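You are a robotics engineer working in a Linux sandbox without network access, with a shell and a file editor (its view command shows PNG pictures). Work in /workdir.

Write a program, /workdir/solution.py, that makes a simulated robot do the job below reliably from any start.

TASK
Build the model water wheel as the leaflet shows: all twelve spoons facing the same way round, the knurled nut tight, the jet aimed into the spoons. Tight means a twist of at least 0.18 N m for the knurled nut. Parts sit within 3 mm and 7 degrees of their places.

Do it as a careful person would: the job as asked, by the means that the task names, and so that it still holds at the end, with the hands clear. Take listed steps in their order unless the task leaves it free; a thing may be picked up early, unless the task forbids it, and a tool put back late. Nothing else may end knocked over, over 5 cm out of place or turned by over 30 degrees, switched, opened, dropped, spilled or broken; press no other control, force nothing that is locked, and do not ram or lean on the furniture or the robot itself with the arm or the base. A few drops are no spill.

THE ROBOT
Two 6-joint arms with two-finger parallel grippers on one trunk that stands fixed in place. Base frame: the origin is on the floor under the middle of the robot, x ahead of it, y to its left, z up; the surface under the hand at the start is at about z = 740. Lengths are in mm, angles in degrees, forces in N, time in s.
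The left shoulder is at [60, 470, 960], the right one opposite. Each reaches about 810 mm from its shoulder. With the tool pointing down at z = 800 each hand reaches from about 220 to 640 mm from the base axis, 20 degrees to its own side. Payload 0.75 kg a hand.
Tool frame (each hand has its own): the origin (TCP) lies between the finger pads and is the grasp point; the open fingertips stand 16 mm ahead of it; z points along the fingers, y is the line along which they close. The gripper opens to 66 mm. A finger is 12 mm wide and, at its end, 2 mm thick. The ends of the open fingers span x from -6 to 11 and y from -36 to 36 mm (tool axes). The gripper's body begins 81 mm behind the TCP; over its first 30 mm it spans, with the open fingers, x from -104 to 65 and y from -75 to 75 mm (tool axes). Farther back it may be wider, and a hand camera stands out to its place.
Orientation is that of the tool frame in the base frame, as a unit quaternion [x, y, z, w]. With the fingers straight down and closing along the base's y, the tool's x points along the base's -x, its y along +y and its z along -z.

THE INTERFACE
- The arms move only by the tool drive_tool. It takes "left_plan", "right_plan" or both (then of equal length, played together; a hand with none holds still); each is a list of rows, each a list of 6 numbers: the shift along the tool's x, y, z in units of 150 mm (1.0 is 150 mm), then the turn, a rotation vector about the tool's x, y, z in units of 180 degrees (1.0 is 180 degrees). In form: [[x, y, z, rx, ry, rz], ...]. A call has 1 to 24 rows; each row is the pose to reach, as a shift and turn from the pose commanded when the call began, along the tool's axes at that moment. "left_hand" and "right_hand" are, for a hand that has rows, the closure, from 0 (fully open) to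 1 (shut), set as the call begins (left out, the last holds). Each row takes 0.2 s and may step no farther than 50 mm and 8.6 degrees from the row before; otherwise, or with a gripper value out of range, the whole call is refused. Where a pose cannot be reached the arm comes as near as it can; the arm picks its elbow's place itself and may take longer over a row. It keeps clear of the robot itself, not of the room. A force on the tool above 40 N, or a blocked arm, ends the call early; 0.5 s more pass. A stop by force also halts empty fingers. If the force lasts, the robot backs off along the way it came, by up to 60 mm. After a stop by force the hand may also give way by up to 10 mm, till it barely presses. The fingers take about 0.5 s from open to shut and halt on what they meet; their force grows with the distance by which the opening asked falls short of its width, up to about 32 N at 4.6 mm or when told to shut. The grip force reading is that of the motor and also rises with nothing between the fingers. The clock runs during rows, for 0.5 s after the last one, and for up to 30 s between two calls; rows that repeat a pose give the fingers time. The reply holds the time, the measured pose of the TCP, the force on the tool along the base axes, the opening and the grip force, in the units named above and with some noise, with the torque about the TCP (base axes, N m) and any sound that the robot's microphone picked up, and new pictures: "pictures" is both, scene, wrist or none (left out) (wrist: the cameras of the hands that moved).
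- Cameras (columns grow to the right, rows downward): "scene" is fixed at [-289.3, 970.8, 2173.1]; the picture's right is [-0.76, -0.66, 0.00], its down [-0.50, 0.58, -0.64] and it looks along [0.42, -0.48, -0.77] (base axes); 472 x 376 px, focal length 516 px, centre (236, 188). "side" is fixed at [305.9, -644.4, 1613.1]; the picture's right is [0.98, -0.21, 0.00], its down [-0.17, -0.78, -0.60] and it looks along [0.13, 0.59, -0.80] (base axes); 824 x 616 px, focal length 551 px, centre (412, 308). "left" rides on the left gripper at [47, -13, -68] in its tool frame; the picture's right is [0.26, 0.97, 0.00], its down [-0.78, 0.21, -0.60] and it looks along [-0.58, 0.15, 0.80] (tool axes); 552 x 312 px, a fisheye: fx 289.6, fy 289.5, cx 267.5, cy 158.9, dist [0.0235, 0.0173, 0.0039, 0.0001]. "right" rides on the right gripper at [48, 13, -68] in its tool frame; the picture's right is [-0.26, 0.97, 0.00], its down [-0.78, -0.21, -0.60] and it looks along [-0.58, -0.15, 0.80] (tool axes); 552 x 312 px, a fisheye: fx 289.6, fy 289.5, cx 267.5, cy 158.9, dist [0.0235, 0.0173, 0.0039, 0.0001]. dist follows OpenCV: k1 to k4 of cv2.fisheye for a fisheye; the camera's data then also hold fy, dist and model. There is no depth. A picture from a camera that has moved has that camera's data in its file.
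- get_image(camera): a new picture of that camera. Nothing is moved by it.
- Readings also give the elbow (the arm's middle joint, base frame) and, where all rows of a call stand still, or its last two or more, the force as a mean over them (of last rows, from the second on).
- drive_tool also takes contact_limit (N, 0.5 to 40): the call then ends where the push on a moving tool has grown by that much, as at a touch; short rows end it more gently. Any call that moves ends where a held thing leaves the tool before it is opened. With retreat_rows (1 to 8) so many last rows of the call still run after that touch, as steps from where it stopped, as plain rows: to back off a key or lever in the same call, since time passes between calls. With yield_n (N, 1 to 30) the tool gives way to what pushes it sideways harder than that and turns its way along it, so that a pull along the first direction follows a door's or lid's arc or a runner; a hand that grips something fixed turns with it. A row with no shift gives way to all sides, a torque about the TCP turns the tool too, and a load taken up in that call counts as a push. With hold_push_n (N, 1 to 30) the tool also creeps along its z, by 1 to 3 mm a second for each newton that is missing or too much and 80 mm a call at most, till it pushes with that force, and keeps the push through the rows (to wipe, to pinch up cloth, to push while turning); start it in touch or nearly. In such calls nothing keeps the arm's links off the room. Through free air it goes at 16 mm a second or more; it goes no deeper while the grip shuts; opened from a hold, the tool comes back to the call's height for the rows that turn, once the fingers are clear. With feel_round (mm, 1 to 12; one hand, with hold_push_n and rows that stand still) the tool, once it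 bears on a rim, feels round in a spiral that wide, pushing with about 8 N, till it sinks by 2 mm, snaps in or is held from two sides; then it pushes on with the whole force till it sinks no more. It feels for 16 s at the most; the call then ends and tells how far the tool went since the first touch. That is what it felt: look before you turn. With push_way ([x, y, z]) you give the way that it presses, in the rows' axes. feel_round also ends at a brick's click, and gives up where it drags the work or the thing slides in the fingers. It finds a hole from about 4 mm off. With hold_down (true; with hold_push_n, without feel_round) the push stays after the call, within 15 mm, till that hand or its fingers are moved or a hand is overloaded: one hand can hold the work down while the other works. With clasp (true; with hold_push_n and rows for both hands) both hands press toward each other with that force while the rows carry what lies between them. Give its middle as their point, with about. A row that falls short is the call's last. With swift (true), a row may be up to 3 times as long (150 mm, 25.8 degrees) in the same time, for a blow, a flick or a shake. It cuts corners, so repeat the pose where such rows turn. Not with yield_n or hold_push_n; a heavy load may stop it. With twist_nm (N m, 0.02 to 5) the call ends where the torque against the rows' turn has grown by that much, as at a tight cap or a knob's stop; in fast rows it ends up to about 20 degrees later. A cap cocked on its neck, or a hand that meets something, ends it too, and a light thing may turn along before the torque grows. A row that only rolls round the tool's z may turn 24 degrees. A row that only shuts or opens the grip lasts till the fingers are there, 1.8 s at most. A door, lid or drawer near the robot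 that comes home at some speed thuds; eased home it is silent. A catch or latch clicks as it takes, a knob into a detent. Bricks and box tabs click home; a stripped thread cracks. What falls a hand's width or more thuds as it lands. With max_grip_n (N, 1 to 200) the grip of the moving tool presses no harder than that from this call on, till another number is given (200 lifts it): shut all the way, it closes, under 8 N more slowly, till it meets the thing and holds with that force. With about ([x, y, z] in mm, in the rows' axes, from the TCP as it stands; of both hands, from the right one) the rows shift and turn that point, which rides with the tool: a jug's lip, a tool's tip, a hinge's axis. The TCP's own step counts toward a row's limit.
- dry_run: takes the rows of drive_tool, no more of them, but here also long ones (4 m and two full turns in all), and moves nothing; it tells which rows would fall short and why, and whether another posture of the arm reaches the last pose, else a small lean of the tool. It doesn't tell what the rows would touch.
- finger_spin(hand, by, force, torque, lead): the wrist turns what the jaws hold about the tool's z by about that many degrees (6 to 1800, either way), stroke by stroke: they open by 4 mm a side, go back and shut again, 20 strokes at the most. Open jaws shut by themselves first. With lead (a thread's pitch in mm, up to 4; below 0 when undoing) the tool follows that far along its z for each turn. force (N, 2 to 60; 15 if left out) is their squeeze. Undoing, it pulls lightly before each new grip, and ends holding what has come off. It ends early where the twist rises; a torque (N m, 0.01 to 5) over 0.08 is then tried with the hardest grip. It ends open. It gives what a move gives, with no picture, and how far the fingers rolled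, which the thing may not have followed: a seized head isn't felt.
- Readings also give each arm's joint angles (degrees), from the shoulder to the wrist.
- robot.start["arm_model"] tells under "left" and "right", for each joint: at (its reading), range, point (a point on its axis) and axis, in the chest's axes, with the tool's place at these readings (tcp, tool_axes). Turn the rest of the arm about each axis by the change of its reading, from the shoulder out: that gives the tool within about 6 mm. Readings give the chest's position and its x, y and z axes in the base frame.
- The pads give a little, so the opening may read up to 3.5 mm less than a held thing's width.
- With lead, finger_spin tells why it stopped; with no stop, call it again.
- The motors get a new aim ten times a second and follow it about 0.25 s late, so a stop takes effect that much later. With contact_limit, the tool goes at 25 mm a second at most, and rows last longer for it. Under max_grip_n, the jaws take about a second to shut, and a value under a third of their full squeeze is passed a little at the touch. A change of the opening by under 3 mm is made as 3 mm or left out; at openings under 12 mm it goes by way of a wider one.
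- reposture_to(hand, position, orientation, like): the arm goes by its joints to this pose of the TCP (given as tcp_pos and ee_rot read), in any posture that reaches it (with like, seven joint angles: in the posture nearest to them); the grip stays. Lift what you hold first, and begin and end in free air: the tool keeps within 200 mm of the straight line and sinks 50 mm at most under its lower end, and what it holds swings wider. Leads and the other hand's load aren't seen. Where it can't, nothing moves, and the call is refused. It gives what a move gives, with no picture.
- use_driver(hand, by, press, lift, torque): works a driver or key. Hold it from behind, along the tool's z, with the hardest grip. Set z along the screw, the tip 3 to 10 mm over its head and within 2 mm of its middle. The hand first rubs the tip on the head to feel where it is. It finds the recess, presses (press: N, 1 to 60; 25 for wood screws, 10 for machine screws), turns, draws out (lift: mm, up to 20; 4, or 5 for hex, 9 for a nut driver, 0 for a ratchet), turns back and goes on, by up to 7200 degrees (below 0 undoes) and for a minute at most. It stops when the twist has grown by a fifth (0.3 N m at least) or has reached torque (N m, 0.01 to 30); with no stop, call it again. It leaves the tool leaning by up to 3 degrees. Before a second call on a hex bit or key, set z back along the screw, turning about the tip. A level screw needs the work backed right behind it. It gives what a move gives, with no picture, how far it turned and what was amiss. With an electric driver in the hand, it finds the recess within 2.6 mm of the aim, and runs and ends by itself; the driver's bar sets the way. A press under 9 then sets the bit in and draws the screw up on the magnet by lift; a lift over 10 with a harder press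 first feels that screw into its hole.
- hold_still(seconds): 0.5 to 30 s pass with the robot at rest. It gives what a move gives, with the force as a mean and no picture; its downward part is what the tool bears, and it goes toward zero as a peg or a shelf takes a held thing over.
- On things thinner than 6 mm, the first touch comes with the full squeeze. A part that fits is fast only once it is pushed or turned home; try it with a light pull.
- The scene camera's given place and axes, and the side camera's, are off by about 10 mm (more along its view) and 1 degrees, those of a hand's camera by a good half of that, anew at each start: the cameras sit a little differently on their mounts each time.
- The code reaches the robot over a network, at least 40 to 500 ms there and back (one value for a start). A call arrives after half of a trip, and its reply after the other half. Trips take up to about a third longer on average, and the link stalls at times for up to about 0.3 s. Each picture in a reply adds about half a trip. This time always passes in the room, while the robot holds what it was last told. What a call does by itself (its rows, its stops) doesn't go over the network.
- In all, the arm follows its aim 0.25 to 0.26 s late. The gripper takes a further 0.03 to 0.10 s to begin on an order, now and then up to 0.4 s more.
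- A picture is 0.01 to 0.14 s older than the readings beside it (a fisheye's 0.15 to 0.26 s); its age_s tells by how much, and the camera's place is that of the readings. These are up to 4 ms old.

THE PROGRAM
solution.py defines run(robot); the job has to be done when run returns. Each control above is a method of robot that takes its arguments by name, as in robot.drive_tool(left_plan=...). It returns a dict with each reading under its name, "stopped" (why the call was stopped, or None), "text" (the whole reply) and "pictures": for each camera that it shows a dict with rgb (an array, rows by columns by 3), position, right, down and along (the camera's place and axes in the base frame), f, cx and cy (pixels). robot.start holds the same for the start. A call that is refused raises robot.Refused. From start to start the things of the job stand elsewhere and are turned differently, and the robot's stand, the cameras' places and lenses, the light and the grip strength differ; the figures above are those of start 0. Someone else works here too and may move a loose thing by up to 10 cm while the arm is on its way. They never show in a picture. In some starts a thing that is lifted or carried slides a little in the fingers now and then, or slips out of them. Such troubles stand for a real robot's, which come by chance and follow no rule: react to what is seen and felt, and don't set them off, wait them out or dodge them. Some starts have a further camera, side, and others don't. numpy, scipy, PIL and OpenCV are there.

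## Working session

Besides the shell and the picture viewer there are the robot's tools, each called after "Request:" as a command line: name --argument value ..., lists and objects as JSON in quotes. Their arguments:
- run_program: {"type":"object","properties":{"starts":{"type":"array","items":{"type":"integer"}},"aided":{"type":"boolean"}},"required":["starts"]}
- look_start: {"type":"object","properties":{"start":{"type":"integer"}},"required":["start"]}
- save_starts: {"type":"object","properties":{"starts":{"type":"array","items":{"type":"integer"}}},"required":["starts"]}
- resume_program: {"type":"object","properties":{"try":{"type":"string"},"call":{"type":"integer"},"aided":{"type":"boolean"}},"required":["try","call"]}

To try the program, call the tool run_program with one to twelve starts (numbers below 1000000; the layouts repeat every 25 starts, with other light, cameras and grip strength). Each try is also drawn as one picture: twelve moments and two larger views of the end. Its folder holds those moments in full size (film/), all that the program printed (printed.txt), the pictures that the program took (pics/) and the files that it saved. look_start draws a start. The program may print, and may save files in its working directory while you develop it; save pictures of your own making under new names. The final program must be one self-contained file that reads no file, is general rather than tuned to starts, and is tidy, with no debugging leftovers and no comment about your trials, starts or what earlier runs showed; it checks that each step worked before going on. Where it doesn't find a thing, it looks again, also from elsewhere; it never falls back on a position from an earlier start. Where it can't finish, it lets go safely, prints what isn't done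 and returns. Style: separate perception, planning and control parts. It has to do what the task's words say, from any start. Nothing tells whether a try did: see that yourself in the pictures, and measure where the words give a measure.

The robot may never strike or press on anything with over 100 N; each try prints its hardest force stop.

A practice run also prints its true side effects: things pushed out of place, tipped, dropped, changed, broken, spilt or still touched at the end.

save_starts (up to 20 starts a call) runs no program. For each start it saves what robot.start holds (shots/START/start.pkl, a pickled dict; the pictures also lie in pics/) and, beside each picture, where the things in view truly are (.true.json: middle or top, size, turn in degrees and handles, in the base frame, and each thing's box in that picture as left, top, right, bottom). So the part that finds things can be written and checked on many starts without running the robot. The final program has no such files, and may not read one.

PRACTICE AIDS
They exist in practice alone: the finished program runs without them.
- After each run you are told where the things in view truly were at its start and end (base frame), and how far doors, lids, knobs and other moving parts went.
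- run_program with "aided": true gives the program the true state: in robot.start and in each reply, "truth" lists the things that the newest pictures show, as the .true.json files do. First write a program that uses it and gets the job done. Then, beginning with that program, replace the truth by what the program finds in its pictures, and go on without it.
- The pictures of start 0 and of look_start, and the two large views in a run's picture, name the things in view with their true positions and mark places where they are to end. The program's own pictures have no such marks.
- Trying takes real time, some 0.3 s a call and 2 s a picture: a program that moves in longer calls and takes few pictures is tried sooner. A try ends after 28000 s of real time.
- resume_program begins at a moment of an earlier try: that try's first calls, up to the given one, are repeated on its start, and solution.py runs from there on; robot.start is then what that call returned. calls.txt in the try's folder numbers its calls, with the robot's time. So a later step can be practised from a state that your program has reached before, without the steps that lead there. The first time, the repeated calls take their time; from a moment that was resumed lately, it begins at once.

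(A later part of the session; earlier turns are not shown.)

```bash
cd /workdir; cat src/10_base.py src/20_shapes.py src/30_kit.py src/35_robot.py src/38_scene.py
```

```text
"""Builds the model water wheel with two arms.

Lengths are in mm and angles in degrees. A pose is a 4 x 4 matrix. The file has these parts: geometry, the models
of the kit and of the robot, perception, planning, control, and the steps of the job.
"""
import copy
import itertools
from collections import namedtuple
from functools import cache, cached_property

import cv2
import numpy as np
from scipy import ndimage, optimize
from scipy.spatial.transform import Rotation

cv2.setNumThreads(1)

# ----------------------------------------------------------------------------------------------------------------
# Geometry
# ----------------------------------------------------------------------------------------------------------------

UP = np.array([0.0, 0.0, 1.0])


def shift(x, y=None, z=None):
    pose = np.eye(4)
    pose[:3, 3] = x if y is None else (x, y, z)
    return pose


def about_axis(axis, angle):
    c, s = np.cos(np.radians(angle)), np.sin(np.radians(angle))
    i, j = (axis + 1) % 3, (axis + 2) % 3
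    pose = np.eye(4)
    pose[i, i], pose[i, j], pose[j, i], pose[j, j] = c, -s, s, c
    return pose


def rx(angle):
    return about_axis(0, angle)


def ry(angle):
    return about_axis(1, angle)


def rz(angle):
    return about_axis(2, angle)


def inverse(pose):
    out = np.eye(4)
    out[:3, :3] = pose[:3, :3].T
    out[:3, 3] = -pose[:3, :3].T @ pose[:3, 3]
    return out


def apply(pose, points):
    return np.asarray(points) @ pose[:3, :3].T + pose[:3, 3]


def apply_each(poses, points):
    """The same points at each of several poses."""
    poses = np.asarray(poses)
    return points @ poses[..., :3, :3].swapaxes(-1, -2) + poses[..., None, :3, 3]


def unit(vectors):
    vectors = np.asarray(vectors)
    return vectors / (np.sqrt((vectors * vectors).sum(-1, keepdims=True)) + 1e-12)


def cross(a, b):
    return a[..., [1, 2, 0]] * b[..., [2, 0, 1]] - a[..., [2, 0, 1]] * b[..., [1, 2, 0]]


def dot(a, b):
    return np.einsum('...i,...i->...', a, b)


def wrap(angle, period=360.0):
    return (angle + period / 2) % period - period / 2


def heading(vector):
    return np.degrees(np.arctan2(vector[1], vector[0]))


def angle_between(a, b):
    return np.degrees(np.arccos(np.clip(unit(a) @ unit(b), -1, 1)))


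def nudge(step):
    """The pose of a step (shift, rotation vector in degrees)."""
    pose = shift(step[:3])
    pose[:3, :3] = cv2.Rodrigues(np.radians(np.asarray(step[3:], float)))[0]
    return pose


def step_of(pose):
    """The inverse of nudge."""
    return np.r_[pose[:3, 3], Rotation.from_matrix(pose[:3, :3]).as_rotvec(degrees=True)]


def step_between(a, b):
    """The step from pose a to pose b, along the axes of a."""
    return step_of(inverse(a) @ b)


def adjoint(pose):
    """Carries a small step along the axes of the pose into the frame in which the pose is given."""
    rot, out = pose[:3, :3], np.zeros((6, 6))
    out[:3, :3] = out[3:, 3:] = rot
    out[:3, 3:] = np.radians(cross(pose[:3, 3], rot.T).T)
    return out


def turn_about(point, turn):
    return shift(point) @ turn @ shift(-np.asarray(point))


def turn_onto(a, b):
    """The least turn that takes direction a to direction b."""
    return nudge(np.r_[0, 0, 0, unit(cross(np.asarray(a, float), np.asarray(b, float))) * angle_between(a, b)])


def poses_between(a, b, count):
    """Poses on the straight way from a to b, without a."""
    step = step_between(a, b)
    return [a @ nudge(step * (k + 1) / count) for k in range(count)]
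# ----------------------------------------------------------------------------------------------------------------
# Shapes
# ----------------------------------------------------------------------------------------------------------------

FIELD_REACH = 15.0


class Solid:
    """A body given by a test for inner points and by points on its edges.

    An edge point has a tangent (zero on a smooth surface) and the normals on its two sides.
    """

    def __init__(self, rows, inside):
        self.points, self.tangents, self.first, self.second = (np.concatenate(part) for part in zip(*rows))
        self.inside = inside

    def placed(self, pose):
        """The solid after a move, which may also stretch it."""
        back = np.linalg.inv(pose)
        row = (apply(pose, self.points), unit(self.tangents @ pose[:3, :3].T),
               unit(self.first @ back[:3, :3]), unit(self.second @ back[:3, :3]))
        return Solid([row], lambda points: self.inside(apply(back, points)))


def area_test(loops):
    """A test for points of the plane inside the first loop and outside the others."""
    low = loops[0].min(0) - 1
    size = np.ceil((loops[0].max(0) + 1 - low) * 4).astype(int)
    area = np.zeros(size[::-1], np.uint8)
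    cv2.fillPoly(area, [np.round((loop - low) * 64).astype(np.int32) for loop in loops], 1, shift=4)

    def test(a, b):
        cols = np.clip(np.round((a - low[0]) * 4).astype(int), 0, size[0] - 1)
        rows = np.clip(np.round((b - low[1]) * 4).astype(int), 0, size[1] - 1)
        return area[rows, cols] > 0
    return test


def sides_of(loop, hole=False):
    """For each side of a plane loop: its ends, its outward normal, the normal before it, and if it starts sharp."""
    after = np.roll(loop, -1, 0)
    counter_clockwise = (loop[:, 0] * after[:, 1] - loop[:, 1] * after[:, 0]).sum() > 0
    normals = unit((after - loop)[:, ::-1] * [1, -1]) * (1 if counter_clockwise != hole else -1)
    before = np.roll(normals, 1, 0)
    return zip(loop, after, normals, before, dot(normals, before) < 0.93)


def spaced(a, b, spacing):
    count = max(1, int(round(np.linalg.norm(np.subtract(b, a)) / spacing)))
    return np.asarray(a, float) + np.outer((np.arange(count) + 0.5) / count, np.subtract(b, a))


def edge_row(points, tangent, first, second):
    return tuple(np.broadcast_to(np.asarray(part, float), points.shape) for part in (points, tangent, first, second))


def prism(loops, low, high, spacing=2.5):
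    """An outline with holes, drawn out along z."""
    loops = [np.array(loop, float) for loop in loops]
    rows = []
    for index, loop in enumerate(loops):
        for a, b, normal, before, sharp in sides_of(loop, index > 0):
            for z, cap in ((low, -UP), (high, UP)):
                rows.append(edge_row(spaced([*a, z], [*b, z], spacing), unit([*(b - a), 0]), [*normal, 0], cap))
            rows.append(edge_row(spaced([*a, low], [*a, high], spacing), UP * sharp, [*normal, 0], [*before, 0]))
    test = area_test(loops)
    return Solid(rows, lambda p: test(p[:, 0], p[:, 1]) & (p[:, 2] >= low) & (p[:, 2] <= high))


def lathe(profile, spacing=2.5):
    """A closed profile (radius, height) turned about z."""
    profile = np.array(profile, float)
    rows = []

    def ring(vector, angles):
        return np.c_[vector[0] * np.cos(angles), vector[0] * np.sin(angles), np.full(len(angles), vector[1])]

    for a, b, normal, before, sharp in sides_of(profile):
        if a[0] > 0:
            angles = np.linspace(0, 2 * np.pi, max(8, int(round(2 * np.pi * a[0] / spacing))), endpoint=False)
            rows.append((ring(a, angles), ring([sharp, 0], angles + np.pi / 2), ring(normal, angles),
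                         ring(before, angles)))
        if abs(normal[0]) > 0.3 and a[0] + b[0] > 0 and np.linalg.norm(b - a) > 1.2:
            angles = np.linspace(0, 2 * np.pi, 36, endpoint=False)
            for point in spaced(a, b, spacing):
                rows.append((ring(point, angles), np.zeros((36, 3)), ring(normal, angles - np.pi / 36),
                             ring(normal, angles + np.pi / 36)))
    test = area_test([profile])
    return Solid(rows, lambda p: test(np.hypot(p[:, 0], p[:, 1]), p[:, 2]))


def loft(sections, spacing=2.5):
    """A body through rectangles (z, least x, most x, least y, most y), given by falling z."""
    sections = np.array(sections, float)
    loops = [np.array([(a, c, z), (b, c, z), (b, d, z), (a, d, z)]) for z, a, b, c, d in sections]
    rows = []
    for index, (upper, lower) in enumerate(zip(loops, loops[1:])):
        along = np.roll(upper, -1, 0) - upper
        normals = unit(cross(lower - upper, along))
        for k in range(4):
            rows.append(edge_row(spaced(upper[k], lower[k], spacing), unit(lower[k] - upper[k]), normals[k],
                                 normals[k - 1]))
            if index == 0:
                rows.append(edge_row(spaced(upper[k], upper[k] + along[k], spacing / 2), unit(along[k]), normals[k], UP))

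    def inside(points):
        a, b, c, d = (np.interp(-points[:, 2], -sections[:, 0], bound) for bound in sections.T[1:])
        x, y, z = points.T
        return (x >= a) & (x <= b) & (y >= c) & (y <= d) & (z <= sections[0, 0]) & (z >= sections[-1, 0])
    return Solid(rows, inside)


def rectangle(length, width, x=0.0, y=0.0):
    return [(x + a * length / 2, y + b * width / 2) for a, b in ((-1, -1), (1, -1), (1, 1), (-1, 1))]


def circle(radius, count=24):
    angles = np.linspace(0, 2 * np.pi, count, endpoint=False)
    return radius * np.c_[np.cos(angles), np.sin(angles)]


def block(length, width, low, high, x=0.0, y=0.0, spacing=2.5):
    return prism([rectangle(length, width, x, y)], low, high, spacing)


def tube(inner, outer, low, high, spacing=2.5):
    return lathe([(inner, low), (outer, low), (outer, high), (inner, high)], spacing)


class Shape:
    """A rigid thing made of solids: its edges, and the space that it fills."""

    def __init__(self, name, solids, cell=1.0, mass=0.0):
        self.name, self.solids, self.cell, self.mass = name, solids, cell, mass
        self.points, self.tangents, self.first, self.second = (
            np.concatenate([getattr(solid, name) for solid in solids]).astype(np.float32)
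            for name in ('points', 'tangents', 'first', 'second'))
        self.sharp = self.tangents.any(1)
        self.low, self.high = self.points.min(0) - 2 * cell, self.points.max(0) + 2 * cell
        self.centre = (self.low + self.high) / 2
        self.radius = float(np.linalg.norm(self.points - self.centre, axis=1).max())

    @cached_property
    def filled(self):
        grid = np.zeros(np.ceil((self.high - self.low) / self.cell).astype(int), bool)
        for solid in self.solids:
            first = ((solid.points.min(0) - self.low) / self.cell - 1).astype(int)
            last = np.minimum(((solid.points.max(0) - self.low) / self.cell + 2).astype(int), grid.shape)
            part = grid[tuple(slice(a, b) for a, b in zip(first, last))]
            cells = np.indices(part.shape[1:]).reshape(2, -1).T
            for index, layer in enumerate(part):
                points = (np.c_[np.full(len(cells), index), cells] + first + 0.5) * self.cell + self.low
                layer |= solid.inside(points).reshape(layer.shape)
        return grid

    @cached_property
    def skin(self):
        """Points that cover the surface."""
        cells = np.argwhere(self.filled & ~ndimage.binary_erosion(self.filled))
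        _, kept = np.unique((cells * self.cell // 3).astype(int) @ [1 << 20, 1 << 10, 1], return_index=True)
        return np.r_[(cells[kept] + 0.5) * self.cell + self.low, self.points[self.sharp]].astype(np.float32)

    @cached_property
    def outline(self):
        """Fewer points of the surface, a few hundred, with the outermost among them."""
        points = self.skin[np.argsort(-np.linalg.norm(self.skin - self.centre, axis=1))]
        return points[np.unique((points // (self.radius / 9)).astype(int) @ [1 << 20, 1 << 10, 1], return_index=True)[1]]

    @cached_property
    def inner(self):
        """Some points spread through the inside."""
        cells = np.argwhere(self.filled)
        return (cells[np.random.default_rng(0).integers(len(cells), size=200)] + 0.5) * self.cell + self.low

    @cached_property
    def field(self):
        """The distance to the surface (below zero inside), on a grid that reaches beyond the shape."""
        grid = np.pad(self.filled, int(np.ceil(FIELD_REACH / self.cell)))
        outside, inside = ndimage.distance_transform_edt(~grid), ndimage.distance_transform_edt(grid)
        return (np.where(grid, 0.5 - inside, outside - 0.5) * self.cell).astype(np.float32)

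    def distances(self, points):
        """How far points are from the surface; FIELD_REACH at the most."""
        cells = (points - self.low) / self.cell + np.ceil(FIELD_REACH / self.cell) - 0.5
        near = ((cells > 0) & (cells < np.array(self.field.shape) - 1)).all(-1)
        out = np.full(near.shape, FIELD_REACH)
        out[near] = np.minimum(ndimage.map_coordinates(self.field, cells[near].T, order=1), FIELD_REACH)
        return out

    def holds(self, points):
        cells = ((points - self.low) / self.cell).astype(np.int32)
        np.clip(cells, 0, np.array(self.filled.shape) - 1, out=cells)
        return self.filled[cells[..., 0], cells[..., 1], cells[..., 2]]

    def hides(self, points, eye):
        """Which points are behind the shape as seen from the eye (all in the shape's frame)."""
        way = unit(eye - points).astype(np.float32)
        with np.errstate(divide='ignore', invalid='ignore'):
            a, b = (self.low - points) / way, (self.high - points) / way
        enter, leave = np.maximum(np.minimum(a, b).max(1), 1.2), np.maximum(a, b).min(1)
        hidden = np.zeros(len(points), bool)
        rays = np.flatnonzero(leave > enter)
        if len(rays):
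            lengths = (leave - enter)[rays]
            steps = np.linspace(0, 1, int(np.clip(lengths.max() / 2, 3, 32)), dtype=np.float32) ** 1.4
            along = enter[rays, None] + lengths[:, None] * steps
            hidden[rays] = self.holds(points[rays, None] + way[rays, None] * along[..., None]).any(1)
        return hidden

    def edges(self, eye, most=None):
        """The edge points seen from the eye (in the shape's frame): their numbers, and the way across the edge."""
        sight = unit(eye.astype(np.float32) - self.points)
        first, second = dot(self.first, sight), dot(self.second, sight)
        ids = np.flatnonzero((first * second < 0) | (self.sharp & (first > 0) & (second > 0)))
        if most and len(ids) > 1.5 * most:
            ids = ids[np.linspace(0, len(ids) - 1, int(1.5 * most)).astype(int)]
        sight, middle = sight[ids], self.first[ids] + self.second[ids]
        across = np.where(self.sharp[ids, None], cross(self.tangents[ids], sight),
                          middle - dot(middle, sight)[:, None] * sight)
        across *= np.where(dot(across, middle) < 0, -1, 1)[:, None]
        clear = self.first[ids] * (first[ids, None] > -0.1) + self.second[ids] * (second[ids, None] > -0.1)
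        seen = (dot(across, across) > 0.05) & ~self.hides(self.points[ids] + 0.9 * self.cell * clear, eye)
        return ids[seen], unit(across[seen])
# ----------------------------------------------------------------------------------------------------------------
# The kit
# ----------------------------------------------------------------------------------------------------------------

TABLE = 740.0
MAT = 10.0
SLOTS = 12
BOSS_TOP, AXLE_TOP, SOCKET_TOP = 33.6, 106.0, 39.0
SOCKET = (-93.3, 104.4)
FLANGE_TOP, SLOT_FLOOR, DRUM_TOP, THREAD_TOP, HUB_TOP = 5.8, 8.3, 21.85, 52.0, 69.0
COVER_TOP, WASHER_HEIGHT, NUT_HEIGHT, PULLEY_HEIGHT, PEG_LENGTH = 16.0, 8.0, 12.0, 18.0, 16.0
ROOT_RADIUS, STEM_HEIGHT, STEM_WIDTH = 35.25, 13.8, 6.1


def rack_shape():
    solids = [block(299, 259, 0, MAT, spacing=5)]
    for x, y in itertools.product((-103.4, 26.6), range(-100, 101, 40)):
        solids.append(block(43.2, 18.2, MAT, MAT + 5.7, x, y, 3))
        solids += [block(9.8, 4.4, MAT + 5.7, MAT + 12.5, x - 3.5, y + side, 3) for side in (-5.87, 5.87)]
    return Shape('rack', solids, 1.5)


def tray_shape():
    holder = prism([rectangle(40.2, 40.2, 22.3, -88.1), rectangle(18.6, 18.6, 22.3, -88.1)], MAT, MAT + 20)
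    pegs = [tube(0, radius, MAT, MAT + height).placed(shift(x, y, 0))
            for x, y, radius, height in ((-45, -29.9, 10.4, 8.2), (-115.3, -37.8, 4.9, 6.5), (105.3, -92, 7, 8.1))]
    return Shape('tray', [block(299.7, 260, 0, MAT, spacing=5), holder, *pegs], 2.0)


def stand_shape():
    board = 19.3
    return Shape('stand', [
        block(240, 260, 0, board, spacing=5), lathe([(0, board), (30, board), (22, BOSS_TOP), (0, BOSS_TOP)]),
        lathe([(0, BOSS_TOP), (5.9, BOSS_TOP), (5.9, 100.6), (3.2, AXLE_TOP), (0, AXLE_TOP)]),
        prism([rectangle(39.4, 39.4, *SOCKET), rectangle(18.8, 18.8, *SOCKET)], board, SOCKET_TOP)], 2.0)


def hub_shape():
    drum, neck, pocket, inner, outer, bore = 52.05, 3.36, 6.28, 34.9, 42.55, 6.0
    slot = [(outer, -neck), (outer, -pocket), (inner, -pocket), (inner, pocket), (outer, pocket), (outer, neck)]
    first = np.arcsin(neck / drum)
    rim = [(drum * np.cos(a), drum * np.sin(a)) for a in np.linspace(first, 2 * np.pi / SLOTS - first, 5)]
    outline = np.concatenate([np.array(slot + rim) @ rz(360 / SLOTS * k)[:2, :2].T for k in range(SLOTS)])
    return Shape('hub', [tube(bore, 76.3, 0, FLANGE_TOP, 3.5), tube(bore, drum, FLANGE_TOP, SLOT_FLOOR, 3.5),
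                         prism([outline], SLOT_FLOOR, DRUM_TOP),
                         tube(bore, 11.8, DRUM_TOP, 37.4), tube(bore, 11.8, 37.4, THREAD_TOP),
                         prism([rectangle(16.5, 16.5), circle(bore, 18)], THREAD_TOP, HUB_TOP)], mass=0.17)


def spoon_shape():
    """Along x from the root; it stands in the wheel with z up, and its bowl opens towards -y."""
    width, length, depth, wall = 13.65, 15.8, 10.3, 1.8
    angles = np.radians(np.linspace(0, 90, 8))
    profile = np.r_[np.c_[np.sin(angles) * width, -np.cos(angles) * depth],
                    np.c_[np.sin(angles) * (width - wall), -np.cos(angles) * (depth - wall)][::-1]]
    bowl = lathe(profile, 2).placed(shift(59.5, -3.5, 0) @ np.diag([length / width, 1, 1, 1]) @ rx(90))
    half = STEM_HEIGHT / 2
    return Shape('spoon', [block(7, 12, -half, half, 3.5, spacing=1.5),
                           block(36.4, STEM_WIDTH, -half, half, 25.2, spacing=2), bowl], 0.75, 0.045)


def pulley_shape():
    half, hole = PULLEY_HEIGHT / 2, rectangle(17.3, 17.3)
    return Shape('pulley', [prism([circle(27, 60), hole], -half, 3.5 - half),
                            prism([circle(22, 48), hole], 3.5 - half, half - 3.5),
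                            prism([circle(27, 60), hole], half - 3.5, half)])


def nozzle_shape():
    """A block on a square peg; the jet leaves along x."""
    return Shape('nozzle', [block(24.1, 25, 0, 28.8, spacing=2), block(18.1, 18.1, -PEG_LENGTH, 0, spacing=2),
                            lathe([(0, 0), (10, 0), (3.8, 22.3), (0, 22.3)], 2).placed(shift(12, 0, 15.6) @ ry(90)),
                            tube(0, 5.7, 0, 13.1, 2).placed(shift(-12, 0, 15.6) @ ry(-90))])


RACK, TRAY, STAND, HUB = rack_shape(), tray_shape(), stand_shape(), hub_shape()
SPOON, PULLEY, NOZZLE = spoon_shape(), pulley_shape(), nozzle_shape()
WASHER = Shape('washer', [tube(6.2, 20, -WASHER_HEIGHT / 2, WASHER_HEIGHT / 2, 2)])
NUT = Shape('nut', [tube(12, 22.4, -NUT_HEIGHT / 2, NUT_HEIGHT / 2, 2)])
COVER = Shape('cover', [lathe([(12, 0), (52.1, 0), (52.1, 3.8), (23.8, 3.8), (23.8, COVER_TOP), (12, COVER_TOP)])])
# ----------------------------------------------------------------------------------------------------------------
# The robot
# ----------------------------------------------------------------------------------------------------------------

LEFT, RIGHT = 'left', 'right'
INWARD = {LEFT: -1, RIGHT: 1}
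SHOULDERS = {LEFT: np.array([60.0, 470.0, 960.0]), RIGHT: np.array([60.0, -470.0, 960.0])}
ELBOW, FOREARM, HAND = np.array([60.0, 0.0, 300.0]), 300.0, 199.8
LEAST_JOINTS = np.array([-110.0, -85.0, 28.0, -125.0, 13.0, -173.0])
MOST_JOINTS = np.array([110.0, 66.0, 165.0, 125.0, 120.0, 173.0])
JOINT_AXES = np.array([2, 1, 1, 2, 1, 2])
FULL_GAP = 66.0


def joint_frames(side, joints):
    """The frames of the six joints, each after its turn, and that of the tool."""
    frames = [shift(SHOULDERS[side]) @ rz(joints[0])]
    for link in (ry(joints[1]), shift(ELBOW) @ ry(joints[2]), shift(0, 0, FOREARM) @ rz(joints[3]), ry(joints[4]),
                 rz(joints[5]), shift(0, 0, HAND)):
        frames.append(frames[-1] @ link)
    return np.array(frames)


def tool_pose(side, joints):
    return joint_frames(side, joints)[-1]


def solve_joints(side, poses):
    """The joint angles for poses of the tool, with the elbow up and the wrist bent down; NaN where it is too far."""
    wrist = poses[..., :3, 3] - HAND * poses[..., :3, 2] - SHOULDERS[side]
    upper, crook = np.linalg.norm(ELBOW), np.arctan2(ELBOW[0], ELBOW[2])
    cosine = (dot(wrist, wrist) - upper ** 2 - FOREARM ** 2) / (2 * upper * FOREARM)
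    bend = np.arccos(np.where(abs(cosine) <= 1, cosine, np.nan))
    swing = np.arctan2(wrist[..., 1], wrist[..., 0])
    lift = (np.arctan2(np.hypot(wrist[..., 0], wrist[..., 1]), wrist[..., 2])
            - np.arctan2(FOREARM * np.sin(bend), upper + FOREARM * cosine))
    level = np.stack([np.cos(swing), np.sin(swing), 0 * swing], -1)
    along = level * np.sin(lift + bend)[..., None] + UP * np.cos(lift + bend)[..., None]
    sideways = cross(UP, level)
    turn = np.stack([cross(sideways, along), sideways, along], -2) @ poses[..., :3, :3]
    return np.degrees(np.stack([swing, lift - crook, bend + crook, np.arctan2(turn[..., 1, 2], turn[..., 0, 2]),
                                np.arccos(np.clip(turn[..., 2, 2], -1, 1)),
                                np.arctan2(turn[..., 2, 1], -turn[..., 2, 0])], -1))


def joint_room(joints):
    """How far the joints are from the ends of the ranges that are used."""
    return np.nan_to_num(np.minimum(joints - LEAST_JOINTS, MOST_JOINTS - joints).min(-1), nan=-180.0)


def weight_torques(side, joints, load=0.0):
    """The torques (N m) that the arm's own weight and a load (kg) put on its joints."""
    frames = joint_frames(side, joints)
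    axes, torques = frames[np.arange(6), :3, JOINT_AXES], np.zeros(6)
    for link, mass, centre in ((1, 0.8, ELBOW / 2), (2, 0.7, (0, 0, 170)), (4, 0.15, (0, 0, 45)),
                               (5, 0.65, (-12, 0, 100)), (5, load, (0, 0, HAND + 15))):
        levers = apply(frames[link], centre) - frames[:link + 1, :3, 3]
        torques[:link + 1] -= 9.81e-3 * mass * cross(axes[:link + 1], levers)[:, 2]
    return torques


def sag_and_friction(side, joints, load):
    """How far (degrees) the joints hang below their commands, and how far friction holds them back."""
    torques = weight_torques(side, joints, load)
    return (np.array([0, 0.22, -0.1, 0, 0, 0]) + [0, 0.175, 0.12, 0.8, 0.6, 0] * torques,
            np.array([0.16, 0.55, 0.25, 0.14, 0.26, 0.18]) + [0, 0.095, 0.05, 0, 0, 0] * abs(torques))


def pointing(bearing, lean, roll):
    """The tool's orientation: down, leaning out along a bearing, and rolled about its own z."""
    return rz(bearing) @ ry(180 - lean) @ rz(roll)


def bearing_of(side, point):
    return heading(point - SHOULDERS[side])


FINGER_SECTIONS = np.array([(15.15, -1.43, 8.59, 0.16, 1.39), (-36, -20.1, 18.42, 5.4, 25), (-47, -25, 28.5, 6, 28),
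                            (-62, -29, 29, 6, 28.5), (-81, -24, 24, 6, 28.5)])
FINGER = Shape('finger', [loft(FINGER_SECTIONS)])
FINGER_END = Shape('finger', [loft(FINGER_SECTIONS[:2], 2.0)], 0.5)
PALM = Shape('palm', [block(56, 150, -115, -81, spacing=14), block(80, 70, -200, -115, spacing=16),
                      block(45, 54, -115, -56, 43, spacing=12), block(80, 54, -135, -81, -64, spacing=14)], 3.0)
ARM_LINK = Shape('forearm', [block(70, 80, 0, FOREARM + 30, spacing=25)], 5.0)


def finger_ring(z, count=4):
    """Points round a finger at one height."""
    a, b, c, d = (np.interp(-z, -FINGER_SECTIONS[:, 0], bound) for bound in FINGER_SECTIONS.T[1:])
    along = np.linspace(a, b, count)
    return np.c_[np.r_[along, b, along[::-1], a], np.repeat([c, (c + d) / 2, d, (c + d) / 2], [count, 1, count, 1]),
                 np.full(2 * count + 2, z)]


FINGER_RINGS = np.array([finger_ring(z) for z in (15.1, 12, 9, 5, 1, -4, -9, -15, -21, -28, -36, -42, -47, -55, -62, -72)])
FINGER_POINTS = FINGER_RINGS.reshape(-1, 3)
FINGER_SLABS = np.concatenate([FINGER_RINGS[:-2], FINGER_RINGS[1:-1]], 1)


def finger_poses(gap):
    """Where the two fingers are in the tool's frame; the second is the mirror image of the first."""
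    return shift(0, gap / 2, 0), np.diag([1.0, -1.0, 1.0, 1.0]) @ shift(0, gap / 2, 0)


def finger_points(gap):
    return np.concatenate([apply(pose, FINGER_POINTS) for pose in finger_poses(gap)])
# ----------------------------------------------------------------------------------------------------------------
# The scene
# ----------------------------------------------------------------------------------------------------------------


class Trouble(Exception):
    """A step did not go as it should."""


class Thing:
    """A shape at a pose. merit says how well the pictures bore it out; base is the thing on which it is seated."""

    def __init__(self, shape, pose, base=None):
        self.shape, self.pose, self.base, self.merit = shape, pose, base, 1.0

    @property
    def place(self):
        return self.pose[:3, 3]

    @property
    def centre(self):
        return apply(self.pose, self.shape.centre)


def distances_to(things, points):
    """How far points are from the nearest of the things, up to FIELD_REACH."""
    flat = points.reshape(-1, 3)
    gaps, (x, y, z) = np.full(len(flat), FIELD_REACH), np.ascontiguousarray(flat.T)
    for thing in things:
        centre = thing.centre
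        reach = abs(thing.pose[:3, :3]) @ (thing.shape.high - thing.shape.low) / 2 + FIELD_REACH
        near = np.flatnonzero(abs(z - centre[2]) < reach[2])
        near = near[(abs(x[near] - centre[0]) < reach[0]) & (abs(y[near] - centre[1]) < reach[1])]
        if len(near):
            gaps[near] = np.minimum(gaps[near], thing.shape.distances(apply(inverse(thing.pose), flat[near])))
    return gaps.reshape(points.shape[:-1])


class Scene:
    """What is known of the table. Till it has been surveyed, the hands stay above all that may be on it.

    middle is the point between the two mats; the table and the leaflet are placed by it.
    """

    def __init__(self):
        self.things = []
        self.floor = TABLE + AXLE_TOP + 5
        self.middle = np.array([400.0, -40.0])

    def furnish(self, rack, tray, stand):
        self.things += [rack, tray, stand]
        self.floor, self.middle = TABLE, (rack.place + tray.place)[:2] / 2

    @property
    def bounds(self):
        return self.middle + np.array([[-225.0, -590.0], [400.0, 590.0]])

    def all(self, shape):
        return [thing for thing in self.things if thing.shape is shape]

    def without(self, *things):
        return [thing for thing in self.things if thing not in things]

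    def move(self, thing, pose):
        """Moves a thing, and all that is seated on it."""
        for other in self.things:
            if other.base is thing:
                self.move(other, pose @ inverse(thing.pose) @ other.pose)
        thing.pose = pose

    def off_leaflet(self, points):
        """How far points are from the space in which the leaflet leans."""
        x, y, z = np.moveaxis(points - [*self.middle, TABLE], -1, 0)
        return np.maximum(0.87 * (170 - x) + 0.5 * z, abs(y) - 265)

    def room(self, points, things):
        """How far points are from the table, the robot's platform, the leaflet and these things, up to FIELD_REACH."""
        platform = np.maximum(points[..., 0] - 188, points[..., 2] - 838)
        return np.minimum.reduce([points[..., 2] - self.floor, platform, self.off_leaflet(points), distances_to(things, points)])
```

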